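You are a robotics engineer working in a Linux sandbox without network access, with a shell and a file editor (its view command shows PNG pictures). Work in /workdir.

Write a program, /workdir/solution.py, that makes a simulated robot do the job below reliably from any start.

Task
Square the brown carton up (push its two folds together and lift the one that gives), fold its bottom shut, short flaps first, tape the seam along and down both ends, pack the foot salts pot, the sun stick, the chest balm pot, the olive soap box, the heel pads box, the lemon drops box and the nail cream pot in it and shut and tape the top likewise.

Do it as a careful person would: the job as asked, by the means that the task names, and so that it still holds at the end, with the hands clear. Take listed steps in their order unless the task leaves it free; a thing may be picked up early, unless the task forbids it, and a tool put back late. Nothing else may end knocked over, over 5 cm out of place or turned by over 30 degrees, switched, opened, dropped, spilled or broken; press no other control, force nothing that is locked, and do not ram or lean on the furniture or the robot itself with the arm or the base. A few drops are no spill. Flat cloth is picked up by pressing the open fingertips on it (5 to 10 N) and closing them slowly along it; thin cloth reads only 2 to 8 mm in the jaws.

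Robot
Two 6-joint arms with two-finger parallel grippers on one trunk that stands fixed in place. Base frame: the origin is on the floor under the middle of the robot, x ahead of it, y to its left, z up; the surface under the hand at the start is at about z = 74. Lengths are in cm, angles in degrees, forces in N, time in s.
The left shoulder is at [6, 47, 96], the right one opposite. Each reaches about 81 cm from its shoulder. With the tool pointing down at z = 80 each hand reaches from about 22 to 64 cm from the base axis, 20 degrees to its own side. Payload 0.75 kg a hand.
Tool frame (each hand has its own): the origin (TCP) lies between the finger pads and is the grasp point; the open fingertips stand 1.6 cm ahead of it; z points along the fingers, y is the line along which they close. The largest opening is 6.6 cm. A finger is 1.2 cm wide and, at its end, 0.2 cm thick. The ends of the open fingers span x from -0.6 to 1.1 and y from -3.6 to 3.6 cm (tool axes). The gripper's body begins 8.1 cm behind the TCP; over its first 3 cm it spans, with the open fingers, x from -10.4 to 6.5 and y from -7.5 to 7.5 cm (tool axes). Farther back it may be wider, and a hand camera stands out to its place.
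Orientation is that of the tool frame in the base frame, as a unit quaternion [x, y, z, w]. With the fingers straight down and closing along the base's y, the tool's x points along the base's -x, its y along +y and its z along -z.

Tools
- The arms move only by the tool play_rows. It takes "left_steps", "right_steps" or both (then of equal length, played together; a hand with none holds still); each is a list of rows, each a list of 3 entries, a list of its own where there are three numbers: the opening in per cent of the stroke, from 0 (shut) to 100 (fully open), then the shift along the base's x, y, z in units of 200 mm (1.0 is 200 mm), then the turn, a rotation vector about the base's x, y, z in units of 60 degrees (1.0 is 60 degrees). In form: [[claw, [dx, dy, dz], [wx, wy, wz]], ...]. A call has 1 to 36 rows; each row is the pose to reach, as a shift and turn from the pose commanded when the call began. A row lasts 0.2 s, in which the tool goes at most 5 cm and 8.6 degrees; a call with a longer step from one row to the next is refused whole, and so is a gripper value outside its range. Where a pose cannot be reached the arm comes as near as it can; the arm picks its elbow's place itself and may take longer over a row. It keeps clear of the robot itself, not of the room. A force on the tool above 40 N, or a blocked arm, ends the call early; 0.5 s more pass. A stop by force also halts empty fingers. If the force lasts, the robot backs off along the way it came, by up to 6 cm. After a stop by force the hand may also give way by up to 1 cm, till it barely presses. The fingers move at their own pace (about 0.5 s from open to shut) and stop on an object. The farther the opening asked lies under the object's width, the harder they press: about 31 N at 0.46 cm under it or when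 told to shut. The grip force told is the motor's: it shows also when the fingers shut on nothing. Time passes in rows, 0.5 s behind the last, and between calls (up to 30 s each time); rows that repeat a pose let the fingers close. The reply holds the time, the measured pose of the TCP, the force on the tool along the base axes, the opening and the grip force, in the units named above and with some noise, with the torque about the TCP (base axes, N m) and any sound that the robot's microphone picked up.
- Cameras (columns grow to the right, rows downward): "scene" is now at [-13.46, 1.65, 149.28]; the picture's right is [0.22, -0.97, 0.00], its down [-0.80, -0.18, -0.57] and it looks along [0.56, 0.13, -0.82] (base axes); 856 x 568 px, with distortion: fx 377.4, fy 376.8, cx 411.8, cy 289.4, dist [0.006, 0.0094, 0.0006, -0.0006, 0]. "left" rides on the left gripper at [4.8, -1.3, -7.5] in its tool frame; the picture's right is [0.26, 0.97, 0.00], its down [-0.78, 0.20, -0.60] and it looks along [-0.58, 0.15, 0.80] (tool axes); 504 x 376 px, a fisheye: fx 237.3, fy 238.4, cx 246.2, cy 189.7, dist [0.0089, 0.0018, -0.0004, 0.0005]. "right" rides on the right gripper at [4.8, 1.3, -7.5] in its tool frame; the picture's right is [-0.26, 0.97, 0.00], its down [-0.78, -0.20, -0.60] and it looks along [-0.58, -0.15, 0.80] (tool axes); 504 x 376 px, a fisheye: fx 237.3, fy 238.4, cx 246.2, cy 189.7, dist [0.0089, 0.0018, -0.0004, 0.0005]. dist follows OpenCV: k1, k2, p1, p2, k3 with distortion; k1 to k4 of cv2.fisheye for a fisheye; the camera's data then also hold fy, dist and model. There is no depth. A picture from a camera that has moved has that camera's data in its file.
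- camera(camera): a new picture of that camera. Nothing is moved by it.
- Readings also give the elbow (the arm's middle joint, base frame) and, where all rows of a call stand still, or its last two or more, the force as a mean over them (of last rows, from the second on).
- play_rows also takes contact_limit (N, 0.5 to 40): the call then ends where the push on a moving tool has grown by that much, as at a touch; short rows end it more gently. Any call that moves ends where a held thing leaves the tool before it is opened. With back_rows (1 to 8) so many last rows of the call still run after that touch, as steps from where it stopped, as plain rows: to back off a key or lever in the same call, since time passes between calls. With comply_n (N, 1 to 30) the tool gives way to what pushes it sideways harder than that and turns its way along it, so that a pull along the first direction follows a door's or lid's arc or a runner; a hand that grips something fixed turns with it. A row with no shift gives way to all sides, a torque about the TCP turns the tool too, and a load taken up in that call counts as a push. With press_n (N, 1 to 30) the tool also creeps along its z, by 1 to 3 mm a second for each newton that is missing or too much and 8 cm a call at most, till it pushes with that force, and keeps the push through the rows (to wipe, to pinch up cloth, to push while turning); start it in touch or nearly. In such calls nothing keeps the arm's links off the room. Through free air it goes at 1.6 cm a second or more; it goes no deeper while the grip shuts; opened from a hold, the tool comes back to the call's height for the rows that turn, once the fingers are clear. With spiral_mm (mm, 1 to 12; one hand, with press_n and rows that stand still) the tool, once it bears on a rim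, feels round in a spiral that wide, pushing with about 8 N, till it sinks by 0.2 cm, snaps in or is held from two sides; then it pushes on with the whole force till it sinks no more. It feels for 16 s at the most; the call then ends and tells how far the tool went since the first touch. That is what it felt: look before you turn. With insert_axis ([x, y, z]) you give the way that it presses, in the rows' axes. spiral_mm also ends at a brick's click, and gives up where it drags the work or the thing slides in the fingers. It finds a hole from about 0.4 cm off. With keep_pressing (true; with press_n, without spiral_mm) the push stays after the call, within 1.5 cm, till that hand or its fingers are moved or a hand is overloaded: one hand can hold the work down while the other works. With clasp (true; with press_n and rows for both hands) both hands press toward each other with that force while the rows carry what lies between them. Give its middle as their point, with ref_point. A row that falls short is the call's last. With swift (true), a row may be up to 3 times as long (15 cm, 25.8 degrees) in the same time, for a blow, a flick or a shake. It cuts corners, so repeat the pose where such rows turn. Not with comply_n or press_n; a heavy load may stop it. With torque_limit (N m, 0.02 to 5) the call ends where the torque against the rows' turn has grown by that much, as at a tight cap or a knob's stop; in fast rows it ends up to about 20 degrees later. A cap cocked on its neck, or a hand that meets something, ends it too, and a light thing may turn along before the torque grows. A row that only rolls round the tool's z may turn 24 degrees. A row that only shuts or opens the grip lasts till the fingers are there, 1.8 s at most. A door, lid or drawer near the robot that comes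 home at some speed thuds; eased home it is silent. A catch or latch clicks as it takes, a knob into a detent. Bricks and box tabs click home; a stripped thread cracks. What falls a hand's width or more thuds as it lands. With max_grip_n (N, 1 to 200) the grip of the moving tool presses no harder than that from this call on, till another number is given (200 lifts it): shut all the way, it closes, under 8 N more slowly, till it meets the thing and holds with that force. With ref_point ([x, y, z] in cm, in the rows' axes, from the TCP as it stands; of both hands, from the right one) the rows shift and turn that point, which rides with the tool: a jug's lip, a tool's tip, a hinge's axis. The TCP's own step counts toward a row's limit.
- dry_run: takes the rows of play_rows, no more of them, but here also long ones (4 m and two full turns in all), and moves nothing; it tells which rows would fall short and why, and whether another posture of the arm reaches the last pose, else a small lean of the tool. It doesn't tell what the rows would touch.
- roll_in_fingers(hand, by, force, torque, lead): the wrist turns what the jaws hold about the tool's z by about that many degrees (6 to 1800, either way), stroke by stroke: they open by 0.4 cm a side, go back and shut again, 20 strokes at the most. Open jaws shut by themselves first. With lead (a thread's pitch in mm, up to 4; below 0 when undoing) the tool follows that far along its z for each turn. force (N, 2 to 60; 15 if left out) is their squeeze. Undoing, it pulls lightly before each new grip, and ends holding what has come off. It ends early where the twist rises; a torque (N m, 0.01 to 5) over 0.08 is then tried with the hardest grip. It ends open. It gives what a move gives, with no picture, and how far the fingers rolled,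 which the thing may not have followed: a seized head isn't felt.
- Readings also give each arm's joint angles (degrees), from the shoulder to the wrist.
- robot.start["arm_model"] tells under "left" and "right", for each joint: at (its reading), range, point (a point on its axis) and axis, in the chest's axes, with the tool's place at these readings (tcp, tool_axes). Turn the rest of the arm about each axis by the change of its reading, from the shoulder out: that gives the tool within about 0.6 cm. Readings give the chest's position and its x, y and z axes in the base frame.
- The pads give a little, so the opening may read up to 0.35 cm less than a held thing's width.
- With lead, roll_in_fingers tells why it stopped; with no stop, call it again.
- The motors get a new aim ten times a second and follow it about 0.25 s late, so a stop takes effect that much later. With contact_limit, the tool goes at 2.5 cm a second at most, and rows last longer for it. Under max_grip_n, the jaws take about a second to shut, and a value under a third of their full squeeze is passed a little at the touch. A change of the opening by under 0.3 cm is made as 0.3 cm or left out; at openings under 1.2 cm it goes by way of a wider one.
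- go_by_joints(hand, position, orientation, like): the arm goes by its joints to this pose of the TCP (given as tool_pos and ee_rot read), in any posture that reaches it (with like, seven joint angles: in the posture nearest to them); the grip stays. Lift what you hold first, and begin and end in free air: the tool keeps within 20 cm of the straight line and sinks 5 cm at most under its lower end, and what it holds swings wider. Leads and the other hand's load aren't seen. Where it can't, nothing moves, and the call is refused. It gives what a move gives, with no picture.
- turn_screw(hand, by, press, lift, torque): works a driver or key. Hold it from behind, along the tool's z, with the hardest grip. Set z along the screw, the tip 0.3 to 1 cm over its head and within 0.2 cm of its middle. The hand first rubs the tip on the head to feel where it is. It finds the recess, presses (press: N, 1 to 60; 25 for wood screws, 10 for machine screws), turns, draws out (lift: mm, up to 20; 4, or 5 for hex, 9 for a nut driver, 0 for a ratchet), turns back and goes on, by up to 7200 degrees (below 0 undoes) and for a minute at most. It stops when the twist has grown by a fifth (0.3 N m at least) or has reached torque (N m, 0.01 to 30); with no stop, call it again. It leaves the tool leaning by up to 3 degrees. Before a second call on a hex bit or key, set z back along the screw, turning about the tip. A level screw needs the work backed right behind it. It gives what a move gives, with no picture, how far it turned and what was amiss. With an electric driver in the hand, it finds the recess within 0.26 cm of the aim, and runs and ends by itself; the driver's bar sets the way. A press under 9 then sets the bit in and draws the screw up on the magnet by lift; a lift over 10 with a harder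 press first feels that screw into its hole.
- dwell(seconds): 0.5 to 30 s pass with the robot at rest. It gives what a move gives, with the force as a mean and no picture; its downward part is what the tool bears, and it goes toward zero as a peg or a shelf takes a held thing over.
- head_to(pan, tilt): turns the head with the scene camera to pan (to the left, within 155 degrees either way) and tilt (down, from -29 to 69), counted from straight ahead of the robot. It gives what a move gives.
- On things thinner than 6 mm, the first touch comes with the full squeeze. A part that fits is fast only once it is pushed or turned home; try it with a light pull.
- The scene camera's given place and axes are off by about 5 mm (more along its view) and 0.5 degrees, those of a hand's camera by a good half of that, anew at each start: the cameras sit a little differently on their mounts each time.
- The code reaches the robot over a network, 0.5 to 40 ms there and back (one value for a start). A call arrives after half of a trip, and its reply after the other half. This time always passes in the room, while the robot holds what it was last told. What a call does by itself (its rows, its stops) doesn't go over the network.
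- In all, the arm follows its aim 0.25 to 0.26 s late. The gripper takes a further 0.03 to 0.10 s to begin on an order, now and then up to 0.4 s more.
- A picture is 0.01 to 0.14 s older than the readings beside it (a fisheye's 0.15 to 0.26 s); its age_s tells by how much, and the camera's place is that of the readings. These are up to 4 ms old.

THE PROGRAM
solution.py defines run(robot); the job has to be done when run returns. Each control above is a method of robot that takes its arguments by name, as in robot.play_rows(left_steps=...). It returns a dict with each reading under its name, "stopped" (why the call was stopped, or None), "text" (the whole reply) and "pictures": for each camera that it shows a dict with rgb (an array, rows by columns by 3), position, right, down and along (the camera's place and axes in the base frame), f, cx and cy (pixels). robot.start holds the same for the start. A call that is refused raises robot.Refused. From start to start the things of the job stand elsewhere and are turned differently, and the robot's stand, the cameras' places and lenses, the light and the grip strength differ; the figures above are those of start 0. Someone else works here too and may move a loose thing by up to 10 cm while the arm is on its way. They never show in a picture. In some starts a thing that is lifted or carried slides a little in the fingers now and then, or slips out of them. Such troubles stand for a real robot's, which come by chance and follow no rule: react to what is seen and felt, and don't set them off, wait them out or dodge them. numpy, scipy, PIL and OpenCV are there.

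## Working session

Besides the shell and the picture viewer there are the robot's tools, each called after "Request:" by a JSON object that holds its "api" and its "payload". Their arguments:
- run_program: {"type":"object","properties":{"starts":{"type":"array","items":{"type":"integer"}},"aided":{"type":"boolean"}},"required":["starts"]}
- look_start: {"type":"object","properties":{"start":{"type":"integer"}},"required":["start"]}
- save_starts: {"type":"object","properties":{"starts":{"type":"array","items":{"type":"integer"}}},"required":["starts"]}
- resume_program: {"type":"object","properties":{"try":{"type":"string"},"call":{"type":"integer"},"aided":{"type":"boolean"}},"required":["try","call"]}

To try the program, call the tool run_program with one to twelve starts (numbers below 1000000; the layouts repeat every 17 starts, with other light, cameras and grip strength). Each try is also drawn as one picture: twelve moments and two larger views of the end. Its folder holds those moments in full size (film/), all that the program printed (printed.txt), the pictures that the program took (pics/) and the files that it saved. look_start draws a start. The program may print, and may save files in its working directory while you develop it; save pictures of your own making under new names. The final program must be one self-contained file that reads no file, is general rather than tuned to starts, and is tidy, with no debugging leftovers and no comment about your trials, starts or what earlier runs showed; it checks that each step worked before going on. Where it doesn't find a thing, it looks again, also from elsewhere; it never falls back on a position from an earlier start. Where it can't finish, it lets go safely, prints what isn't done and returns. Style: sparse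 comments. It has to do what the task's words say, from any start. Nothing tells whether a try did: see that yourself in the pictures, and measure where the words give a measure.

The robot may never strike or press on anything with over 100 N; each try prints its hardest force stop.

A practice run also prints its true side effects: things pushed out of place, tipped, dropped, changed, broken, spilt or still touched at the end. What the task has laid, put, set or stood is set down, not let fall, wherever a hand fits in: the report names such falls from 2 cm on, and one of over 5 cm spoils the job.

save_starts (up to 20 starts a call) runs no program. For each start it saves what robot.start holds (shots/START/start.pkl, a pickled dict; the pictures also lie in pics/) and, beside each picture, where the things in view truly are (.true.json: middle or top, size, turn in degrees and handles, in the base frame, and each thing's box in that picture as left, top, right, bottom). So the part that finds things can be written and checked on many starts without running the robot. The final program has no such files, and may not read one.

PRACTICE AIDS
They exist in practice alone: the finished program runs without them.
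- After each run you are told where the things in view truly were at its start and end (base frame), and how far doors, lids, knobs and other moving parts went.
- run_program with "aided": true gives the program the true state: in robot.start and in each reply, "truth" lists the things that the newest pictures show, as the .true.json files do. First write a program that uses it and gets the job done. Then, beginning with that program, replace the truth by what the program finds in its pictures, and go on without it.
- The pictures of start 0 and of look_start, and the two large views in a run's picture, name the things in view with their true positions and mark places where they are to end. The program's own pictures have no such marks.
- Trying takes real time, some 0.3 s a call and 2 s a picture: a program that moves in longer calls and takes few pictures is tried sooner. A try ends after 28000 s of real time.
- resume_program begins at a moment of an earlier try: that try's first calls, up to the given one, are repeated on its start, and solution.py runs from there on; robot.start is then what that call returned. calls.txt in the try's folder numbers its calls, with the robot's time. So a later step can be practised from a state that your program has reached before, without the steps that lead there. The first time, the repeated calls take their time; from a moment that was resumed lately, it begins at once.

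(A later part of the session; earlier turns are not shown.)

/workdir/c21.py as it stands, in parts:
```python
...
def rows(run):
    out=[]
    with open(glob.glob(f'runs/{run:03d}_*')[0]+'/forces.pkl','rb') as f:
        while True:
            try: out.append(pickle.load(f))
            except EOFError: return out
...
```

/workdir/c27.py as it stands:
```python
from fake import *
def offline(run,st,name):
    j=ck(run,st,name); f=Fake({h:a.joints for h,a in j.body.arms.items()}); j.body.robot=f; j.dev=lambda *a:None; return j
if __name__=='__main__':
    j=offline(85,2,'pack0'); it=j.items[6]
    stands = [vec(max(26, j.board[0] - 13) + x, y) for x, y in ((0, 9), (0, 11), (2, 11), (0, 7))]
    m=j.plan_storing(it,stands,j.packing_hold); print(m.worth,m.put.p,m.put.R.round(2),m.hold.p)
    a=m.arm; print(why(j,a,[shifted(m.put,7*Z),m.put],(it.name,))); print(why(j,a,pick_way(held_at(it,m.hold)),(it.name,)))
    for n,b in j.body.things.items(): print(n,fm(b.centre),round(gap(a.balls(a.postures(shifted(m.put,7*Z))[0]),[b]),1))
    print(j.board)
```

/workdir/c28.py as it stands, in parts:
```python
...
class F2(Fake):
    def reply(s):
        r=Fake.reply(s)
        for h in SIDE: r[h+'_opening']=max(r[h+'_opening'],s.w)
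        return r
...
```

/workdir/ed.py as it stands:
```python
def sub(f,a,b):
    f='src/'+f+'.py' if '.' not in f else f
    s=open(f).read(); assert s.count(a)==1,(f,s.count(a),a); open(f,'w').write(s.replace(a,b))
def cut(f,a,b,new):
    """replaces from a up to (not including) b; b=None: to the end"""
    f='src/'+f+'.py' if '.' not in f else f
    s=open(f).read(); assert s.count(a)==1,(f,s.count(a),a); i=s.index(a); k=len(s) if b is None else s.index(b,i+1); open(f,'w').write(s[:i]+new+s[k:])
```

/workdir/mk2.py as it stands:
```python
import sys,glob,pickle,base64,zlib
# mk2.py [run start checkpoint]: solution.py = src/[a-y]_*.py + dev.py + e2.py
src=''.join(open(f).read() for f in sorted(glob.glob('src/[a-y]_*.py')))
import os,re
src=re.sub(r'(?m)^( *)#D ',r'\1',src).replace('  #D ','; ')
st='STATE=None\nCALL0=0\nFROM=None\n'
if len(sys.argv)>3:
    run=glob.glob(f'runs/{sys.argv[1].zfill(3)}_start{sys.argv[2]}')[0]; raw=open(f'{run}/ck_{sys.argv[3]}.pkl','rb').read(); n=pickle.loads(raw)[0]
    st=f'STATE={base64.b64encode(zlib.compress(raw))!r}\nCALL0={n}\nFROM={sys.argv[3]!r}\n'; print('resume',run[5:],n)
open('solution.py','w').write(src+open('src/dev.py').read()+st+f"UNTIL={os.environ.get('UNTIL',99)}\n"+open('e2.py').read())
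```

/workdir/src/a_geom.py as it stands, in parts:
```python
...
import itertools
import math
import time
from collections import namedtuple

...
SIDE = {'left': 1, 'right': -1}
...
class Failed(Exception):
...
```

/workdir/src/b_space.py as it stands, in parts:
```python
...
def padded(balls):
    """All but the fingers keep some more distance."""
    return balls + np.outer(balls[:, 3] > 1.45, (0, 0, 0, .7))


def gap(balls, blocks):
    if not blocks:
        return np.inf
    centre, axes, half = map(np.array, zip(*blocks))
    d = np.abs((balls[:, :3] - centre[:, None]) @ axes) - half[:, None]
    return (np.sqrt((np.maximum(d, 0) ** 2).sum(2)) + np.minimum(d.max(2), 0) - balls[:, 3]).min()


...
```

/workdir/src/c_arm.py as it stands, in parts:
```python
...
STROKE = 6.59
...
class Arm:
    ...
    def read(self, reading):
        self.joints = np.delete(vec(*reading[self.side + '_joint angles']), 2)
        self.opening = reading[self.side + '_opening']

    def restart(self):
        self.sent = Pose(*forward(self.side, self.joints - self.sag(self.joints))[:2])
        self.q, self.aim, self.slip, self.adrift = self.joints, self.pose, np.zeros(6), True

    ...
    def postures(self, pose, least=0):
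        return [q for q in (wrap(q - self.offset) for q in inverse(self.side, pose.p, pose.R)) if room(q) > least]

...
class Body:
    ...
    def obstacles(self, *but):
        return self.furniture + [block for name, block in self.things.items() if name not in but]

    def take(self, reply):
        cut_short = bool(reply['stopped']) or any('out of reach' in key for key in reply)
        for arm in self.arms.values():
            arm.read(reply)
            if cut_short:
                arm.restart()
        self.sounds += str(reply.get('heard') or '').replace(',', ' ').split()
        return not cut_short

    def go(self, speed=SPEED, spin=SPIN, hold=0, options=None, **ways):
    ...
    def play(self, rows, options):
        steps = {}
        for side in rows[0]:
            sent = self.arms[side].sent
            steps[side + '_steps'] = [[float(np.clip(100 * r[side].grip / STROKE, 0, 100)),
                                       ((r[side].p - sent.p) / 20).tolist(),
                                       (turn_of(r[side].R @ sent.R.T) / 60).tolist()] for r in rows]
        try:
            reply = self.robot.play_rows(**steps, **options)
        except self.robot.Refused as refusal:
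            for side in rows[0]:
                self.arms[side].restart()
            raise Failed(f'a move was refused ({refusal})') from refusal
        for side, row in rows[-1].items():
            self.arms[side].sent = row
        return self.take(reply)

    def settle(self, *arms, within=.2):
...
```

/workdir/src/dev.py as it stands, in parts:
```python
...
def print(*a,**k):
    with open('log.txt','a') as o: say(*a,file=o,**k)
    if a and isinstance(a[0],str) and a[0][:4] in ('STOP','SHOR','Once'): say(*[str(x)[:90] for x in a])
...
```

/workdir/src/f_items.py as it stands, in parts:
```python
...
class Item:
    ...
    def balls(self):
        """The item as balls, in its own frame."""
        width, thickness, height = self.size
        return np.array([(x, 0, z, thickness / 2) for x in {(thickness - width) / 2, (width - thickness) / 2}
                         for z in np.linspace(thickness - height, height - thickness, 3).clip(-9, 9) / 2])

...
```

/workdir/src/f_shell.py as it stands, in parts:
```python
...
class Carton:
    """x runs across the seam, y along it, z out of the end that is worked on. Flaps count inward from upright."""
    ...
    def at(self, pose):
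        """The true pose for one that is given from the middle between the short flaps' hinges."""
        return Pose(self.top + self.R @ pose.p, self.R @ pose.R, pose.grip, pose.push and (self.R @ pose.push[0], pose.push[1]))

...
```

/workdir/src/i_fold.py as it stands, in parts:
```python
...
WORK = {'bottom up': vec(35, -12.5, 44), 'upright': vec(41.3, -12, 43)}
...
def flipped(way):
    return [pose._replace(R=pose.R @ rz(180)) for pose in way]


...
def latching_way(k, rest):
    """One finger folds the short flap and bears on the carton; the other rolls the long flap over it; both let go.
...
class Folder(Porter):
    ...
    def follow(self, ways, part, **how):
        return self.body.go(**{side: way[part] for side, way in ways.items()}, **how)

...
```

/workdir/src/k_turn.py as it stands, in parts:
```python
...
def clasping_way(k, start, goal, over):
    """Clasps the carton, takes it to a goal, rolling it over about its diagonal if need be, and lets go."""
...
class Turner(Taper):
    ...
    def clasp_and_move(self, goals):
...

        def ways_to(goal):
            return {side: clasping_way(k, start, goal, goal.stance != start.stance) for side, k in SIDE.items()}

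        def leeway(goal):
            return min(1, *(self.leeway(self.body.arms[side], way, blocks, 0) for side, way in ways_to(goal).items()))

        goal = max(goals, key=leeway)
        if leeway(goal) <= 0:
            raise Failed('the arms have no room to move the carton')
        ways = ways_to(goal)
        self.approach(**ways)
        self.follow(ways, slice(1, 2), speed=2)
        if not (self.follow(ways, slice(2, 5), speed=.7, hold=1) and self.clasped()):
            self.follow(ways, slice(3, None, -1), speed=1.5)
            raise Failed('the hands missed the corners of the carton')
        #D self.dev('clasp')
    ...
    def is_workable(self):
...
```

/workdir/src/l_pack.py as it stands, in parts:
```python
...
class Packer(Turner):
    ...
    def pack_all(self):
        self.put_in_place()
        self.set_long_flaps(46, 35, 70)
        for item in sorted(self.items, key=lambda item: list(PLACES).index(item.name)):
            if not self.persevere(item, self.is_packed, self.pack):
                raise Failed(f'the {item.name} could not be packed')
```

```bash
cd /workdir && cat src/f_items.py
```

```text
# ---------------------------------------------------------------- finding the goods

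HUES = {'blue': [(-.65, -.75), (-.9, -.95), (-1.15, -1.1)], 'purple': [(-.03, -.7), (.1, -.9), (.28, -1.2)],
        'pink': [(.38, -.4), (.6, -.55), (.42, -.66)], 'green': [(-.36, .33), (-.55, .3)],
        'yellow': [(.05, .75), (-.05, 1.05), (.15, 1.1)], 'orange': [(.65, .65), (.5, .5), (.7, .85)],
        'red': [(.65, -.15), (1, -.05), (1.4, .1)], 'white': [(-.2, -.3)],
        'grey': [(-.39, -.45)], 'wood': [(0, 0), (.1, .03), (-.1, -.08), (.25, .18)]}
GAUDY = {'blue', 'purple', 'pink', 'green', 'yellow'}


def hue_maps(view, wood):
    """How far each pixel has each hue; wood is the board's own tone for this camera."""
    tone = view.tone - wood
    like = {name: np.max([np.exp(-((tone[..., 1] - a) ** 2 + (tone[..., 2] - b) ** 2) / .035) for a, b in hues], 0)
            for name, hues in HUES.items()}
    bright = np.clip((tone[..., 0] - .25) / .15, 0, 1)
    like['white'], like['grey'] = like['white'] + like['grey'] * bright, like['grey'] * (1 - bright)
    shaded = np.clip(-tone[..., 0] / .15, 0, 1) * np.clip((-.05 - tone[..., 1] - tone[..., 2]) / .08, 0, 1)
    like['white'], like['wood'] = like['white'] + .6 * like['wood'] * shaded, like['wood'] * (1 - .6 * shaded)
    total = sum(like.values()) + 1e-3
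    return {name: (share / total).astype(np.float32) for name, share in like.items()}


def wood_tone(views, board):
    spots = np.array([(x, y, BOARD) for x in range(-12, 17, 2) for y in range(-44, 45, 2) if abs(y) > 19])
    spots = spots @ rz(board[2]).T + (*board[:2], 0)
    return np.median(np.vstack([sample(view.tone, view.project(spots))[sample(view.clear, view.project(spots)) > 0]
                                for view in views]), 0)


def sample(image, pixels, outside=0):
    flat = pixels.reshape(-1, 2).astype(np.float32)
    grid = np.resize(flat, (len(flat) // 1000 + 1, 1000, 2))
    values = cv2.remap(image, grid, None, cv2.INTER_LINEAR, borderValue=(outside,) * 3)
    return values.reshape(-1, *image.shape[2:])[:len(flat)].reshape(*pixels.shape[:-1], *image.shape[2:])


class Item:
    """A pot or a box. It is painted in bands, each (up to this share of its height, its hues)."""

    def __init__(self, name, size, mark, *bands):
        self.name, self.mark, self.round = name, mark, len(size) == 2
        self.size = vec(size[0], *size[-2:])
        self.centre = self.axes = self.lost_at = None
        self.views, self.known = [], False
        angles = np.arange(12) * 30
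        ring = np.column_stack([cos(angles), sin(angles)]) if self.round else vec((1, 1), (-1, 1), (-1, -1), (1, -1))
        n = len(ring)
        self.corners = np.vstack([np.column_stack([ring, np.full(n, z)]) for z in (-1, 1)]) * self.size / 2
        one, following = np.eye(2 * n), np.roll(np.arange(n), -1)
        low, high = one[:n], one[n:]
        across, ups = ((.5,), (.08, .25, .42, .58, .75, .92)) if self.round else ((.12, .5, .88), (.08, .3, .5, .7, .92))
        spots = [((1 - u) * ((1 - t) * low[i] + t * low[k]) + u * ((1 - t) * high[i] + t * high[k]), i, u)
                 for i, k in enumerate(following) for t in across for u in ups]
        spots += [(r * cap[i] + (1 - r) * cap.mean(0), n + u, u) for u, cap in enumerate((low, high))
                  for i in range(0, n, n // 4) for r in (.3, .8)]
        self.spots, self.spot_face, heights = map(np.array, zip(*spots))
        self.spot_band = np.searchsorted([band[0] for band in bands], heights)
        self.hues = [band[1:] for band in bands]
        rims = [(i, k, i, n) for i, k in enumerate(following)] + [(n + i, n + k, i, n + 1) for i, k in enumerate(following)]
        self.rims = np.array(rims + [(k, n + k, i, k) for i, k in enumerate(following)])
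        sides = np.cross(self.corners[following] - self.corners[:n], Z) * self.size[2]
        cap = self.size[0] * self.size[1] * (.75 if self.round else 1)
        self.faces = np.vstack([sides, -cap * Z, cap * Z])
        self.face_middles = np.vstack([(self.corners[:n] + self.corners[n + following]) / 2, np.outer((-.5, .5), self.size * Z)])

    @property
    def tilt(self):
        return math.degrees(math.acos(min(1, abs(self.axes[2, 2]))))

    def lose(self, near):
        self.views, self.known, self.lost_at = [], False, vec(*near[:2], 77)

    def block(self):
        return Block(self.centre, self.axes, self.size / 2 * ((.9, .9, 1) if self.round else 1))

    def blocks(self):
        """Its shape more closely than the one block tells it."""
        if not self.round:
            return [self.block()]
        return [Block(self.centre, self.axes @ rz(spin), self.size / 2 * (.93, .54, 1)) for spin in (0, 60, 120)]

    def held(self, tool, hold):
        """The item as it would be with the tool at that pose."""
        moved = copy.copy(self)
        moved.axes = tool.R @ hold.R.T
        moved.centre, moved.views = tool.p - moved.axes @ hold.p, []
        return moved

    def likeness(self, view, centres, axes, outline=True):
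        """How well each of these poses explains a view: about 1 for the colour, and as much for the outline."""
        pixels = view.project(centres[:, None] + self.corners @ axes.transpose(0, 2, 1))
        eye = np.einsum('hi,hij->hj', view.p - centres, axes)
        distance = np.linalg.norm(eye, axis=1)
        facing = ((eye[:, None] - self.face_middles) * self.faces).sum(2) / distance[:, None]
        area = facing.clip(0)[:, self.spot_face] / np.bincount(self.spot_face)[self.spot_face]
        at, painted = self.spots @ pixels, np.zeros(area.shape)
        for i, hues in enumerate(self.hues):
            painted[:, self.spot_band == i] = sample(view.hue(hues), at[:, self.spot_band == i], UNSEEN)
        nearness = distance.mean() / distance
        score = ((2 * painted - .9) * area).sum(1) * nearness ** 2 / (self.size[0] * self.size[2])
        if not outline:
            return score
        a, b = pixels[:, self.rims[:, 0]], pixels[:, self.rims[:, 1]]
        length = np.linalg.norm(b - a, axis=2) + 1e-6
        nx, ny = np.moveaxis((b - a)[..., ::-1] * (1, -1) / length[..., None], -1, 0)[..., None]
        length = length * (facing[:, self.rims[:, 2]] * facing[:, self.rims[:, 3]] < 0)
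        along = a[:, :, None] + (b - a)[:, :, None] * vec(.12, .38, .62, .88)[:, None]
        xx, xy, yy = np.moveaxis(sample(view.slopes, along), -1, 0)
        edge = np.sqrt((xx * nx * nx + 2 * xy * nx * ny + yy * ny * ny).clip(0))
        usual = 2 * (self.size[0] + self.size[2]) * view.focal[0] / distance.mean()
        return score + ((2 * edge / (edge + .07) - .5).mean(2) * length).sum(1) / usual

    def shows_in(self, view):
        return self.likeness(view, self.centre[None], self.axes[None])[0] > .5

    def posed(self, x, floor):
        """Poses from rows of (x, y, spin, tilt about x, tilt about y, lift), and how far either end is off the floor."""
        axes = (Rotation.from_rotvec(np.radians(x[:, 3:6] * (1, 1, 0))) * Rotation.from_euler('z', x[:, 2:3], True)).as_matrix()
        corners = self.corners @ axes.transpose(0, 2, 1) + x[:, None, :3] * (1, 1, 0)
        ends = (floor(corners) - corners[..., 2]).reshape(len(x), 2, -1).max(2)
        return np.column_stack([x[:, :2], ends.max(1) + x[:, 5]]), axes, np.ptp(ends, axis=1)

    def best_pose(self, views, floor, crowd, spread, rounds):
        rng = np.random.default_rng(0)
        for i in range(rounds):
            centres, axes, unborne = self.posed(crowd, floor)
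            score = sum(self.likeness(view, centres, axes) for view in views) / len(views) - .2 * crowd[:, 5] ** 2
            if spread[3]:
                score -= .05 * unborne.clip(0, 3) + .05
            order = np.argsort(-score)[:16]
            best, top = crowd[order], score[order[0]]
            crowd = np.vstack([best, best[(16 * rng.random(150) ** 1.5).astype(int)] + rng.normal(0, spread * .75 ** i, (150, 6))])
        return top, best[0]

    def fit(self, views, floor, near, within=2.5):
        """Takes the pose round a place that suits the views best, standing or toppled, and returns how well it does."""
        rng = np.random.default_rng(1)
        spin = 0 if self.round else 1
        crowd = np.column_stack([near[:2] + rng.uniform(-within, within, (1400, 2)), spin * rng.uniform(0, 180, 1400),
                                 np.zeros((1400, 3))])
        crowd[::2, 3] = 180
        standing = self.best_pose(views, floor, crowd[:600], vec(.6, .6, 15 * spin, 0, 0, 0), 9)
        heading, tilt = rng.uniform(0, 360, 1400), np.minimum(rng.uniform(15, 130, 1400), 90)
        crowd[:, 3:5] = np.column_stack([-sin(heading), cos(heading)]) * tilt[:, None]
        crowd[:, 2] = spin * (heading + 90 * rng.integers(0, 2, 1400))
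        toppled = self.best_pose(views, floor, crowd, vec(.6, .6, 10 * spin, 10, 10, .15), 13)
        score, x = toppled if toppled[0] > standing[0] and np.hypot(*toppled[1][3:5]) > 12 else standing
        self.centre, self.axes = (part[0] for part in self.posed(x[None], floor)[:2])
        return score

    def adjust(self, views, spread, about):
        """Shifts and turns it, in the axes of a pose and about that, to suit the views; returns how well the last one does."""
        rng = np.random.default_rng(0)
        crowd = np.vstack([np.zeros(6), rng.normal(0, spread, (600, 6))])
        for i in range(9):
            turns = Rotation.from_rotvec(np.radians(crowd[:, 3:] @ about.R.T)).as_matrix()
            centres, axes = about.p + turns @ (self.centre - about.p) + crowd[:, :3] @ about.R.T, turns @ self.axes
            scores = [self.likeness(view, centres, axes) for view in views]
            order = np.argsort(((crowd / (spread + 1e-9)) ** 2).sum(1) * .01 - sum(scores))[:16]
            best = crowd[order]
            crowd = np.vstack([best, best[(16 * rng.random(150) ** 1.5).astype(int)] + rng.normal(0, spread * .6 * .7 ** i, (150, 6))])
        self.centre, self.axes = centres[order[0]], axes[order[0]]
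        return scores[-1][order[0]]

    def track(self, view):
        """Corrects the pose a little by a view from close by; says whether the item is still there."""
        was, upright = Pose(self.centre, np.eye(3)), self.tilt < 1
        spread = vec(.5, .5, .15, 0, 0, 0 if self.round else 5) if upright else vec(.5, .5, .3, 3, 3, 3)
        score = self.adjust(self.views[-1:] * (not upright) + [view], spread, was)  #D self.score = score
        return score > .35 and math.dist(was.p, self.centre) < 1.6

    def hold_seen(self, view, tool, hold):
        """How it sits in the fingers, as the hand's own camera shows it. A swivel has to show clearly to count."""
        straight, swivelled = self.held(tool, hold), self.held(tool, hold)
        scores = straight.adjust([view], vec(.6, .05, .5, 0, 0, 0), tool), swivelled.adjust([view], vec(.6, .05, .5, 0, 25, 0), tool)
        held = swivelled if scores[1] > scores[0] + .2 else straight  #D self.score = max(scores)
        return hold._replace(p=(tool.p - held.centre) @ held.axes, R=held.axes.T @ tool.R) if max(scores) > .6 else hold

    def likely_places(self, view, floor, count=3):
        spots = np.array([(x, y, 77.5) for x in np.arange(20, 78, 1.5) for y in np.arange(-66, 66, 1.5)])
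        marked = sample(cv2.blur(view.shares[self.mark] * view.clear, (21, 21)), view.project(spots))
        spots, marked = spots[marked > .005], marked[marked > .005]
        places = []
        if len(spots):
            rests = ((0, 0, 0, 0), (90, 0, 0, 0), (90, 0, 70, 0), (0, 90, 0, 0), (0, -90, 0, 0), (90, 0, -90, 0))
            poses = [self.posed(np.column_stack([spots[:, :2], np.tile(rest, (len(spots), 1))]), floor) for rest in rests]
            scores = np.max([self.likeness(view, *pose[:2], outline=False) for pose in poses], 0) + 6 * marked.clip(0, .08)
            for spot in spots[np.argsort(-scores)]:
                if len(places) < count and all(np.linalg.norm(spot - place) > 5 for place in places):
                    places.append(spot)
        return places

    def balls(self):
        """The item as balls, in its own frame."""
        width, thickness, height = self.size
        return np.array([(x, 0, z, thickness / 2) for x in {(thickness - width) / 2, (width - thickness) / 2}
                         for z in np.linspace(thickness - height, height - thickness, 3).clip(-9, 9) / 2])

    def holds(self):
        """Ways to hold it, by their pitch from its top; each has its worth, and the tool's poses in the item's frame."""
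        reach = self.size[2] / 2
        for pitch, depth, past in itertools.product(range(-180, 180, 15), {1.2, 2, min(3, reach)}, (1, .3)):
            if past < 1 and not 25 < abs(pitch) < 155:
                continue
            for end in (1, -1) if 70 < abs(pitch) < 110 else (np.sign(cos(pitch)),):
                turns = [rz(spin) @ ry(pitch) @ DOWN for spin in range(0, 360, 15 if self.round else 90)]
                yield pitch, min(depth, 2.2) / 2 + past - abs(wrap(pitch, 180)) / 90, [
                    tip_at(end * (reach - depth) * Z + past * R[:, 2], R, min(STROKE, self.width(R) + 3)) for R in turns]

    def width(self, R):
        return self.size[0] if self.round else np.abs(R[:, 1]) @ self.size


def goods():
    return [Item('foot salts pot', (4.6, 7.5), 'purple', (1, 'purple')),
            Item('sun stick', (3.6, 7.8), 'orange', (.6, 'orange'), (1, 'white')),
            Item('chest balm pot', (5, 4.2), 'blue', (1, 'blue')),
            Item('olive soap box', (5, 3, 7.5), 'green', (1, 'green')),
            Item('heel pads box', (5, 2.8, 7), 'red', (.2, 'red'), (1, 'white', 'red')),
            Item('lemon drops box', (4.5, 3.2, 6), 'yellow', (.35, 'yellow', 'green'), (.95, 'yellow'), (1, 'yellow', 'green')),
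            Item('nail cream pot', (4.2, 5), 'pink', (1, 'pink'))]
```

```bash
cd /workdir && grep -h SHORT runs/*/log.txt runs/*/printed.txt | cut -c1-130 | sed 's/[0-9]\+/N/g' | sort | uniq -c | sort -rn | head -8
cat > p.py <<'E'
from ed import *
sub('c_arm','''        cut_short = bool(reply['stopped']) or any('out of reach' in key for key in reply)
        for arm in self.arms.values():
            arm.read(reply)
            if cut_short:
                arm.restart()
        self.sounds += str(reply.get('heard') or '').replace(',', ' ').split()
        return not cut_short
''','''        for arm in self.arms.values():
            arm.read(reply)
            if reply['stopped']:
                arm.restart()
        self.sounds += str(reply.get('heard') or '').replace(',', ' ').split()
        return not reply['stopped']
''')
sub('c_arm','''        for side, row in rows[-1].items():
            self.arms[side].sent = row
        return self.take(reply)
''','''        if not self.take(reply):
            return False
        short = [int(row) for key in reply if 'out of reach' in key for row in re.findall(r'\\d+', str(reply[key]))[:1]]
        for side, row in rows[min(short, default=len(rows)) - 1].items():
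            if short:
                self.arms[side].restart()
            self.arms[side].sent = row
        return not short
''')
sub('a_geom','import math\n','import math\nimport re\n')
sub('l_pack','''                raise Failed(f'the {item.name} could not be packed')
''','''                raise Failed(f'the {item.name} could not be packed')
        for item in self.items:
            del self.body.things[item.name]
''')
E
python p.py
cat > c58.py <<'E'
from c27 import *
for name in ('c801','c817'):
    j=offline(104,11,name); c=j.carton
    for it in j.items: j.body.things.pop(it.name)
    for a in (j.left,j.right):
      for rest in (76,0):
        way=[c.at(p) for p in latching_way(a.sign,rest)]
        print(a.side,rest,[round(j.leeway(a,w,j.body.obstacles('carton'),0),2) for w in (way,flipped(way))])
    goal=Carton('upright',*WORK['upright'],0,c.flaps)
    for s,k in SIDE.items(): print(why(j,j.body.arms[s],clasping_way(k,c,goal,False)))
    print(j.is_workable())
E
python c58.py
```

```text
      4 SHORT N right hand row N (row N: the arm would meet the other arm; short by N.N cm and N.N degrees)
      3 SHORT N left hand  row N (row N: joint N at its end (N is at the shoulder); short by N.N cm and N.N degrees)
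      2 SHORT N left hand  row N (row N: the arm would meet the robot's body; short by N.N cm and N.N degrees)
      2 SHORT N left hand  row N (row N: the arm would meet the other arm; short by N.N cm and N.N degrees)
      2 SHORT N left hand  row N (row N: the arm can't take that pose from this posture; short by N.N cm and N.N degrees)
left 76 [np.float64(4.25), np.float64(1.26)]
left 0 [np.float64(3.06), np.float64(-2.62)]
right 76 [np.float64(1.69), np.float64(1.69)]
right 0 [np.float64(1.69), np.float64(0.59)]
room27 gap3.9@6/41 lo(35,21,89,64,35,55) hi(43,43,100,86,44,81) || room27 gap3.9@6/41 lo(35,21,89,-116,-49,-125) hi(43,43,100,-94,-40,-99)
room38 gap0.2@5/41 lo(-3,12,113,61,52,-137) hi(10,32,117,78,66,-115) || room37 gap0.2@5/41 lo(-3,12,113,-119,-68,43) hi(10,32,117,-102,-54,65)
True
left 76 [np.float64(2.79), np.float64(1.26)]
left 0 [np.float64(1.95), np.float64(-2.62)]
right 76 [-1, -1]
right 0 [-1, -1]
room25 gap3.9@6/41 lo(37,21,85,64,27,56) hi(48,45,100,95,44,81) || room25 gap3.9@6/41 lo(37,21,85,-116,-49,-124) hi(48,45,100,-85,-33,-99)
room32 gap0.1@3/41 lo(-8,12,97,58,52,-133) hi(10,38,117,76,78,-115) || room25 gap0.1@3/41 lo(-8,12,97,-122,-80,47) hi(10,38,117,-104,-54,65)
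False
```

```bash
cd /workdir && cat > c58.py <<'E'
from c27 import *
for name in ('c801','c817'):
    j=offline(104,11,name); c=j.carton
    for it in j.items: j.body.things.pop(it.name)
    goal=Carton('upright',*WORK['upright'],0,c.flaps); a=j.right
    way=clasping_way(-1,c,goal,False); q=a.postures(way[1])[0]; Q=a.follow(q,way[2:])[0]
    B=padded(np.vstack([a.balls(p,STROKE) for p in Q]))
    print({n:round(gap(B,[b]),1) for n,b in [*j.body.things.items(),*enumerate(j.body.furniture)]}, j.gun)
E
python c58.py; cat src/d_fit.py | head -5; grep -n "def gun_blocks" -A10 src/*.py
```

```text
{'sheet': np.float64(16.0), 'carton': np.float64(-1.6), 'gun handle': np.float64(6.7), 'gun roll': np.float64(0.2), 'gun head': np.float64(0.8), 0: np.float64(5.8), 1: np.float64(6.7), 2: np.float64(16.8), 3: np.float64(67.9), 4: np.float64(17.4), 5: np.float64(83.6), 6: np.float64(11.0)} [ 38.08 -41.9    1.04]
{'sheet': np.float64(13.5), 'carton': np.float64(-5.3), 'gun handle': np.float64(7.9), 'gun roll': np.float64(0.5), 'gun head': np.float64(0.1), 0: np.float64(5.8), 1: np.float64(6.7), 2: np.float64(16.8), 3: np.float64(67.9), 4: np.float64(17.4), 5: np.float64(83.6), 6: np.float64(9.4)} [ 38.08 -41.9    1.04]


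# ---------------------------------------------------------------- fitting edges to pictures

STEP, LINE, EITHER = 0, 1, 2
src/e_calib.py:98:def gun_blocks(gun):
src/e_calib.py-99-    blocks = {name: between_corners(*corners) for name, corners in GUN_PARTS.items()}
src/e_calib.py-100-    return {name: Block(rz(gun[2]) @ b.centre + (*gun[:2], 0), rz(gun[2]), b.half) for name, b in blocks.items()}
src/e_calib.py-101-
src/e_calib.py-102-
src/e_calib.py-103-def arm_errors(arm, shots, bench):
src/e_calib.py-104-    """First guess of an arm's joint offsets and camera mount, from where each of its views was truly taken."""
src/e_calib.py-105-    eyes = []
src/e_calib.py-106-    for view, joints in shots:
src/e_calib.py-107-        roll = forward(arm.side, joints)[1][:, 2]
src/e_calib.py-108-        error, score = best_search(lambda x: [sketch(view, bench, eye=view.nudged(x))],
```

```bash
cd /workdir && cat > p.py <<'E'
from ed import *
sub('k_turn','way, blocks, 0) for side','way, blocks, -.5) for side')
sub('k_turn','if leeway(goal) <= 0:','if leeway(goal) <= -.5:')
E
python p.py; python mk2.py
```

```text
(no output)
```

Request:
{"api": "run_program", "payload": {"starts": [7,10,12,13,14,15], "aided": true}}

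```text
start 7: the program ran to its end; ended at 1382 s after 919 calls; force stops 3, the hardest at 65 N; side effects: none; picture: runs/107_start7/film.png
truly, at the start (base frame, cm): foot salts pot middle [47.0, 15.7, 78.6], turned 97.0 degrees; brown carton inside top [35.9, 0.4, 82.7], turned -88.0 degrees; sun stick middle [70.4, -29.2, 77.9], turned 131.0 degrees; chest balm pot middle [48.6, 28.5, 77.0], turned 85.0 degrees; olive soap box middle [33.9, 24.2, 78.6], turned -146.0 degrees; heel pads box middle [47.6, -27.4, 78.4], turned -174.0 degrees; lemon drops box middle [32.7, -30.1, 77.9], turned 178.0 degrees; nail cream pot middle [41.8, 26.6, 77.4], turned -167.0 degrees; brown carton left bottom flap middle [31.8, 3.8, 75.7], turned to 0.0 degrees (shut 90.0, open 0.0); brown carton left wall middle [40.3, 4.1, 75.7], turned to 2.0 degrees (shut 90.0, open 0.0); brown carton front bottom flap middle [31.5, 0.3, 75.1], turned to 0.0 degrees (shut 90.0, open 0.0); brown carton left top flap middle [48.8, 4.4, 75.7], turned to 0.0 degrees (shut 90.0, open 0.0); brown carton back bottom flap middle [32.0, -14.7, 76.0], turned to 0.0 degrees (shut 90.0, open 0.0); brown carton front top flap middle [49.3, 0.9, 75.1], turned to 0.0 degrees (shut 90.0, open 0.0); packing board middle [40.7, -6.9, 74.4], turned -88.0 degrees; brown carton back wall middle [40.9, -14.4, 76.0], turned to 178.0 degrees (shut 90.0, open 0.0)
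truly, at the end (base frame, cm): brown carton middle [46.9, -5.1, 80.1], turned -44.0 degrees; red tape gun middle [43.0, -46.1, 77.8], turned 1.0 degrees; brown carton back top flap middle [39.1, -13.6, 85.2], turned to 90.2 degrees (shut 90.0, open 0.0); brown carton back wall middle [36.5, -16.4, 80.1], turned to 91.6 degrees (shut 90.0, open 0.0); brown carton front top flap middle [44.2, -7.8, 85.2], turned to 90.2 degrees (shut 90.0, open 0.0); brown carton left top flap middle [36.5, -5.5, 84.8], turned to 89.9 degrees (shut 90.0, open 0.0)
truly, parts that move: brown carton left bottom flap turns from 90 (shut) to 0 (open) degrees: 0 at the start, 0 to 111.7 on the way, 89.8 at the end; brown carton left wall turns from 90 (shut) to 0 (open) degrees: 2 at the start, 2 to 96.6 on the way, 88.4 at the end; brown carton front bottom flap turns from 90 (shut) to 0 (open) degrees: 0 at the start, -2 to 90.3 on the way, 90 at the end; brown carton left top flap turns from 90 (shut) to 0 (open) degrees: 0 at the start, 0 to 101.7 on the way, 89.9 at the end; brown carton back bottom flap turns from 90 (shut) to 0 (open) degrees: 0 at the start, -8 to 90.3 on the way, 90.1 at the end; brown carton front top flap turns from 90 (shut) to 0 (open) degrees: 0 at the start, -89.8 to 90.3 on the way, 90.2 at the end; brown carton back wall turns from 90 (shut) to 0 (open) degrees: 178 at the start, 45 to 178 on the way, 91.6 at the end; brown carton back top flap turns from 90 (shut) to 0 (open) degrees: 0 at the start, -99.7 to 90.3 on the way, 90.2 at the end
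STOP 164 stopped in row 3 (left hand): the force on the tool passed its limit at 65 N (the readings
STOP 165 stopped in row 5 (left hand): the force on the tool passed its limit at 53 N (the readings
STOP 167 stopped in row 3 (left hand): the force on the tool passed its limit at 51 N (the readings
stage 9 call 919 cpu 58

start 10: the program ran to its end; ended at 1460 s after 965 calls; force stops 2, the hardest at 70 N; side effects: none; picture: runs/107_start10/film.png
truly, at the start (base frame, cm): foot salts pot middle [70.1, 21.8, 77.7], turned 72.0 degrees; brown carton inside top [36.7, 8.5, 82.7], turned -89.0 degrees; sun stick middle [51.7, -22.4, 78.8], turned -165.0 degrees; chest balm pot middle [47.2, 36.0, 77.0], turned 31.0 degrees; olive soap box middle [34.9, 35.7, 78.6], turned -119.0 degrees; heel pads box middle [61.7, -5.1, 76.3], turned -89.0 degrees; lemon drops box middle [29.6, -26.9, 77.9], turned 7.0 degrees; nail cream pot middle [39.9, 23.8, 77.4], turned -113.0 degrees; brown carton back bottom flap middle [32.6, -6.6, 76.0], turned to 0.0 degrees (shut 90.0, open 0.0); brown carton back wall middle [41.5, -6.4, 76.0], turned to 178.0 degrees (shut 90.0, open 0.0); packing board middle [41.3, 1.1, 74.4], turned -89.0 degrees; brown carton front bottom flap middle [32.2, 8.4, 75.1], turned to 0.0 degrees (shut 90.0, open 0.0); brown carton back top flap middle [50.4, -6.2, 76.0], turned to 0.0 degrees (shut 90.0, open 0.0); brown carton left bottom flap middle [32.5, 11.9, 75.7], turned to 0.0 degrees (shut 90.0, open 0.0); brown carton left wall middle [41.0, 12.1, 75.7], turned to 2.0 degrees (shut 90.0, open 0.0); brown carton front top flap middle [50.0, 8.8, 75.1], turned to 0.0 degrees (shut 90.0, open 0.0)
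truly, at the end (base frame, cm): brown carton middle [46.4, -6.8, 80.1], turned -46.0 degrees; red tape gun middle [42.9, -38.0, 77.8], turned -3.0 degrees; brown carton back top flap middle [38.1, -14.9, 85.2], turned to 90.2 degrees (shut 90.0, open 0.0); brown carton right top flap middle [46.0, -17.5, 84.8], turned to 89.9 degrees (shut 90.0, open 0.0); brown carton back wall middle [35.4, -17.5, 80.1], turned to 90.5 degrees (shut 90.0, open 0.0); brown carton front top flap middle [43.6, -9.4, 85.2], turned to 90.2 degrees (shut 90.0, open 0.0); brown carton left top flap middle [35.8, -6.8, 84.8], turned to 89.9 degrees (shut 90.0, open 0.0)
truly, parts that move: brown carton back bottom flap turns from 90 (shut) to 0 (open) degrees: 0 at the start, -8.2 to 90.3 on the way, 90.1 at the end; brown carton back wall turns from 90 (shut) to 0 (open) degrees: 178 at the start, 45 to 178 on the way, 90.5 at the end; brown carton front bottom flap turns from 90 (shut) to 0 (open) degrees: 0 at the start, -2.8 to 90.3 on the way, 90 at the end; brown carton back top flap turns from 90 (shut) to 0 (open) degrees: 0 at the start, -102.3 to 90.3 on the way, 90.2 at the end; brown carton left bottom flap turns from 90 (shut) to 0 (open) degrees: 0 at the start, 0 to 111.6 on the way, 89.8 at the end; brown carton left wall turns from 90 (shut) to 0 (open) degrees: 2 at the start, 2 to 96.9 on the way, 89.5 at the end; brown carton front top flap turns from 90 (shut) to 0 (open) degrees: 0 at the start, -84.5 to 90.3 on the way, 90.2 at the end; brown carton left top flap turns from 90 (shut) to 0 (open) degrees: 0 at the start, 0 to 101.7 on the way, 89.9 at the end
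STOP 68 stopped in row 3 (left hand): the held thing left the tool; the commanded pose is now the 
Once more: the foot salts pot slipped.
STOP 385 stopped in row 13 (right hand): the held thing left the tool; the commanded pose is now th
STOP 392 stopped in row 23 (right hand): the force on the tool passed its limit at 53 N (the readin
STOP 393 stopped in row 2 (right hand): the force on the tool passed its limit at 70 N (the reading
Once more: the tape gun is not to be seen in the hand.
stage 9 call 965 cpu 58

start 12: the program ran to its end; ended at 1350 s after 896 calls; force stops 0; side effects: none; picture: runs/107_start12/film.png
truly, at the start (base frame, cm): foot salts pot middle [45.0, 29.9, 78.6], turned -25.0 degrees; brown carton inside top [32.0, 4.0, 82.7], turned -89.0 degrees; sun stick middle [47.2, -26.2, 78.8], turned 165.0 degrees; chest balm pot middle [52.6, 4.8, 77.0], turned -6.0 degrees; olive soap box middle [31.5, 29.5, 78.6], turned 118.0 degrees; heel pads box middle [41.0, -27.1, 78.4], turned -112.0 degrees; lemon drops box middle [32.2, -28.3, 77.9], turned -3.0 degrees; nail cream pot middle [31.4, 19.5, 77.4], turned 164.0 degrees; brown carton back wall middle [36.8, -10.9, 76.0], turned to 178.0 degrees (shut 90.0, open 0.0); brown carton back bottom flap middle [28.0, -11.1, 76.0], turned to 0.0 degrees (shut 90.0, open 0.0); packing board middle [36.7, -3.4, 74.4], turned -89.0 degrees; brown carton back top flap middle [45.7, -10.7, 76.0], turned to 0.0 degrees (shut 90.0, open 0.0); brown carton front bottom flap middle [27.6, 3.9, 75.1], turned to 0.0 degrees (shut 90.0, open 0.0); brown carton left wall middle [36.4, 7.6, 75.7], turned to 2.0 degrees (shut 90.0, open 0.0); brown carton left bottom flap middle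 [27.9, 7.4, 75.7], turned to 0.0 degrees (shut 90.0, open 0.0); brown carton front top flap middle [45.4, 4.3, 75.1], turned to 0.0 degrees (shut 90.0, open 0.0)
truly, at the end (base frame, cm): brown carton middle [47.1, -5.3, 80.1], turned -46.0 degrees; red tape gun middle [38.7, -42.4, 77.8], turned 0.0 degrees; brown carton back top flap middle [39.2, -13.7, 85.2], turned to 90.2 degrees (shut 90.0, open 0.0); brown carton back wall middle [36.5, -16.4, 80.1], turned to 92.1 degrees (shut 90.0, open 0.0); brown carton front top flap middle [44.3, -8.0, 85.2], turned to 90.2 degrees (shut 90.0, open 0.0); brown carton left top flap middle [36.7, -5.5, 84.8], turned to 89.9 degrees (shut 90.0, open 0.0)
truly, parts that move: brown carton back wall turns from 90 (shut) to 0 (open) degrees: 178 at the start, 45 to 178 on the way, 92.1 at the end; brown carton back bottom flap turns from 90 (shut) to 0 (open) degrees: 0 at the start, -17.4 to 90.3 on the way, 90.1 at the end; brown carton back top flap turns from 90 (shut) to 0 (open) degrees: 0 at the start, -97 to 90.3 on the way, 90.2 at the end; brown carton front bottom flap turns from 90 (shut) to 0 (open) degrees: 0 at the start, -19.6 to 90.3 on the way, 90.1 at the end; brown carton left wall turns from 90 (shut) to 0 (open) degrees: 2 at the start, 2 to 96.2 on the way, 87.9 at the end; brown carton left bottom flap turns from 90 (shut) to 0 (open) degrees: 0 at the start, 0 to 111.7 on the way, 89.8 at the end; brown carton front top flap turns from 90 (shut) to 0 (open) degrees: 0 at the start, -90.3 to 90.3 on the way, 90.2 at the end; brown carton left top flap turns from 90 (shut) to 0 (open) degrees: 0 at the start, 0 to 101.7 on the way, 89.9 at the end
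Once more: the foot salts pot is not where it was.
stage 9 call 896 cpu 57

start 13: the program ran to its end; ended at 1716 s after 1146 calls; force stops 0; side effects: none; picture: runs/107_start13/film.png
truly, at the start (base frame, cm): foot salts pot middle [48.1, 21.2, 78.6], turned -136.0 degrees; brown carton inside top [32.7, 5.1, 82.7], turned -90.0 degrees; sun stick middle [57.5, -7.2, 76.8], turned -108.0 degrees; chest balm pot middle [47.1, 31.7, 77.0], turned -175.0 degrees; olive soap box middle [39.3, 19.7, 78.6], turned 123.0 degrees; heel pads box middle [68.1, -26.4, 77.5], turned -40.0 degrees; lemon drops box middle [30.7, -26.7, 77.9], turned -137.0 degrees; nail cream pot middle [27.2, 28.2, 77.4], turned 122.0 degrees; brown carton back wall middle [37.0, -9.9, 76.0], turned to 178.0 degrees (shut 90.0, open 0.0); brown carton back bottom flap middle [28.1, -9.8, 76.0], turned to 0.0 degrees (shut 90.0, open 0.0); packing board middle [37.1, -2.4, 74.4], turned -90.0 degrees; brown carton left wall middle [37.2, 8.6, 75.7], turned to 2.0 degrees (shut 90.0, open 0.0); brown carton back top flap middle [45.9, -9.9, 76.0], turned to 0.0 degrees (shut 90.0, open 0.0); brown carton left top flap middle [45.7, 8.6, 75.7], turned to 0.0 degrees (shut 90.0, open 0.0); brown carton left bottom flap middle [28.7, 8.7, 75.7], turned to 0.0 degrees (shut 90.0, open 0.0); brown carton front bottom flap middle [28.3, 5.2, 75.1], turned to 0.0 degrees (shut 90.0, open 0.0)
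truly, at the end (base frame, cm): brown carton middle [46.3, -6.8, 80.1], turned -47.0 degrees; red tape gun middle [37.3, -41.8, 77.8], turned -2.0 degrees; brown carton back top flap middle [38.2, -15.1, 85.2], turned to 90.2 degrees (shut 90.0, open 0.0); brown carton back wall middle [35.4, -17.7, 80.1], turned to 92.0 degrees (shut 90.0, open 0.0); brown carton front top flap middle [43.5, -9.5, 85.2], turned to 90.3 degrees (shut 90.0, open 0.0); brown carton left top flap middle [35.9, -6.8, 84.8], turned to 90.0 degrees (shut 90.0, open 0.0)
truly, parts that move: brown carton back wall turns from 90 (shut) to 0 (open) degrees: 178 at the start, 45 to 178 on the way, 92 at the end; brown carton back bottom flap turns from 90 (shut) to 0 (open) degrees: 0 at the start, -8.8 to 90.3 on the way, 90.1 at the end; brown carton left wall turns from 90 (shut) to 0 (open) degrees: 2 at the start, 2 to 96.7 on the way, 88 at the end; brown carton back top flap turns from 90 (shut) to 0 (open) degrees: 0 at the start, -101.7 to 90.3 on the way, 90.2 at the end; brown carton left top flap turns from 90 (shut) to 0 (open) degrees: 0 at the start, 0 to 101.7 on the way, 90 at the end; brown carton left bottom flap turns from 90 (shut) to 0 (open) degrees: 0 at the start, 0 to 111.7 on the way, 89.8 at the end; brown carton front bottom flap turns from 90 (shut) to 0 (open) degrees: 0 at the start, -2.4 to 90.3 on the way, 90 at the end; brown carton front top flap turns from 90 (shut) to 0 (open) degrees: 0 at the start, -90.6 to 90.3 on the way, 90.3 at the end
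STOP 110 stopped in row 6 (right hand): the held thing left the tool; the commanded pose is now the
Once more: the sun stick slipped.
STOP 137 stopped in row 3 (right hand): the held thing left the tool; the commanded pose is now the
Once more: the sun stick slipped.
Once more: the heel pads box could not be cleared out of the way.
Once more: the hand missed the sun stick.
stage 9 call 1146 cpu 75

start 14: the program ran to its end; ended at 1301 s after 834 calls; force stops 0; side effects: none; picture: runs/107_start14/film.png
truly, at the start (base frame, cm): foot salts pot middle [66.0, 24.2, 76.3], turned -97.0 degrees; brown carton inside top [38.0, 1.0, 82.7], turned -90.0 degrees; sun stick middle [62.6, -26.8, 77.9], turned -169.0 degrees; chest balm pot middle [54.2, 29.3, 77.0], turned 79.0 degrees; olive soap box middle [43.5, 15.7, 78.6], turned 162.0 degrees; heel pads box middle [56.0, -32.5, 78.4], turned -180.0 degrees; lemon drops box middle [40.5, -30.8, 77.9], turned 2.0 degrees; nail cream pot middle [31.6, 23.2, 77.4], turned -135.0 degrees; brown carton left bottom flap middle [34.0, 4.5, 75.7], turned to 0.0 degrees (shut 90.0, open 0.0); brown carton left wall middle [42.5, 4.5, 75.7], turned to 2.0 degrees (shut 90.0, open 0.0); brown carton back bottom flap middle [33.6, -14.0, 76.0], turned to 0.0 degrees (shut 90.0, open 0.0); brown carton front bottom flap middle [33.6, 1.0, 75.1], turned to 0.0 degrees (shut 90.0, open 0.0); brown carton back wall middle [42.5, -14.0, 76.0], turned to 178.0 degrees (shut 90.0, open 0.0); brown carton left top flap middle [51.0, 4.5, 75.7], turned to 0.0 degrees (shut 90.0, open 0.0); packing board middle [42.5, -6.5, 74.4], turned -90.0 degrees; brown carton back top flap middle [51.4, -14.0, 76.0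], turned to 0.0 degrees (shut 90.0, open 0.0)
truly, at the end (base frame, cm): brown carton middle [48.5, -5.5, 80.1], turned -53.0 degrees; red tape gun middle [43.2, -45.6, 77.8], turned -1.0 degrees; brown carton back top flap middle [39.5, -12.7, 85.2], turned to 90.2 degrees (shut 90.0, open 0.0); brown carton back wall middle [36.4, -15.0, 80.1], turned to 91.9 degrees (shut 90.0, open 0.0); brown carton front top flap middle [45.4, -7.7, 85.2], turned to 90.2 degrees (shut 90.0, open 0.0); brown carton left top flap middle [38.1, -4.3, 84.8], turned to 89.9 degrees (shut 90.0, open 0.0)
truly, parts that move: brown carton left bottom flap turns from 90 (shut) to 0 (open) degrees: 0 at the start, 0 to 111.5 on the way, 89.8 at the end; brown carton left wall turns from 90 (shut) to 0 (open) degrees: 2 at the start, 2 to 96.6 on the way, 88.1 at the end; brown carton back bottom flap turns from 90 (shut) to 0 (open) degrees: 0 at the start, -8.4 to 90.3 on the way, 90.1 at the end; brown carton front bottom flap turns from 90 (shut) to 0 (open) degrees: 0 at the start, -2.3 to 90.3 on the way, 90 at the end; brown carton back wall turns from 90 (shut) to 0 (open) degrees: 178 at the start, 45 to 178 on the way, 91.9 at the end; brown carton left top flap turns from 90 (shut) to 0 (open) degrees: 0 at the start, 0 to 101.8 on the way, 89.9 at the end; brown carton back top flap turns from 90 (shut) to 0 (open) degrees: 0 at the start, -101.3 to 90.3 on the way, 90.2 at the end; brown carton front top flap turns from 90 (shut) to 0 (open) degrees: 0 at the start, -85.5 to 90.3 on the way, 90.2 at the end
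Once more: the nail cream pot is not where it was.
stage 9 call 834 cpu 52

start 15: the program ran to its end; ended at 1247 s after 826 calls; force stops 0; side effects: none; picture: runs/107_start15/film.png
truly, at the start (base frame, cm): foot salts pot middle [58.1, 13.4, 78.6], turned 45.0 degrees; brown carton inside top [37.1, 8.5, 82.7], turned -87.0 degrees; sun stick middle [54.0, -19.0, 78.8], turned -73.0 degrees; chest balm pot middle [56.1, 28.3, 77.0], turned 117.0 degrees; olive soap box middle [32.4, 35.1, 78.6], turned -33.0 degrees; heel pads box middle [50.7, -25.6, 78.4], turned -128.0 degrees; lemon drops box middle [30.8, -24.6, 77.9], turned 125.0 degrees; nail cream pot middle [37.9, 29.1, 77.4], turned -82.0 degrees; brown carton back bottom flap middle [33.4, -6.7, 76.0], turned to 0.0 degrees (shut 90.0, open 0.0); brown carton back wall middle [42.3, -6.2, 76.0], turned to 178.0 degrees (shut 90.0, open 0.0); packing board middle [41.9, 1.3, 74.4], turned -87.0 degrees; brown carton back top flap middle [51.2, -5.7, 76.0], turned to 0.0 degrees (shut 90.0, open 0.0); brown carton left bottom flap middle [32.9, 11.8, 75.7], turned to 0.0 degrees (shut 90.0, open 0.0); brown carton front bottom flap middle [32.7, 8.3, 75.1], turned to 0.0 degrees (shut 90.0, open 0.0); brown carton left wall middle [41.3, 12.3, 75.7], turned to 2.0 degrees (shut 90.0, open 0.0); brown carton left top flap middle [49.8, 12.7, 75.7], turned to 0.0 degrees (shut 90.0, open 0.0)
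truly, at the end (base frame, cm): brown carton middle [47.3, -6.9, 80.1], turned -48.0 degrees; red tape gun middle [44.6, -37.7, 77.8], turned 2.0 degrees; brown carton back top flap middle [38.9, -14.8, 85.2], turned to 90.2 degrees (shut 90.0, open 0.0); brown carton right top flap middle [46.6, -17.7, 84.8], turned to 89.9 degrees (shut 90.0, open 0.0); brown carton back wall middle [36.0, -17.4, 80.1], turned to 90.8 degrees (shut 90.0, open 0.0); brown carton front top flap middle [44.4, -9.5, 85.2], turned to 90.2 degrees (shut 90.0, open 0.0); brown carton left top flap middle [36.7, -6.7, 84.8], turned to 89.9 degrees (shut 90.0, open 0.0)
truly, parts that move: brown carton back bottom flap turns from 90 (shut) to 0 (open) degrees: 0 at the start, -17.8 to 90.3 on the way, 90.1 at the end; brown carton back wall turns from 90 (shut) to 0 (open) degrees: 178 at the start, 47.3 to 178 on the way, 90.8 at the end; brown carton back top flap turns from 90 (shut) to 0 (open) degrees: 0 at the start, -101 to 90.3 on the way, 90.2 at the end; brown carton left bottom flap turns from 90 (shut) to 0 (open) degrees: 0 at the start, 0 to 111.4 on the way, 89.8 at the end; brown carton front bottom flap turns from 90 (shut) to 0 (open) degrees: 0 at the start, -17.3 to 90.3 on the way, 90.1 at the end; brown carton left wall turns from 90 (shut) to 0 (open) degrees: 2 at the start, 2 to 95.9 on the way, 89.2 at the end; brown carton left top flap turns from 90 (shut) to 0 (open) degrees: 0 at the start, 0 to 101.7 on the way, 89.9 at the end; brown carton front top flap turns from 90 (shut) to 0 (open) degrees: 0 at the start, -87.8 to 90.3 on the way, 90.2 at the end
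Once more: the nail cream pot is not where it was.
stage 9 call 826 cpu 51
```

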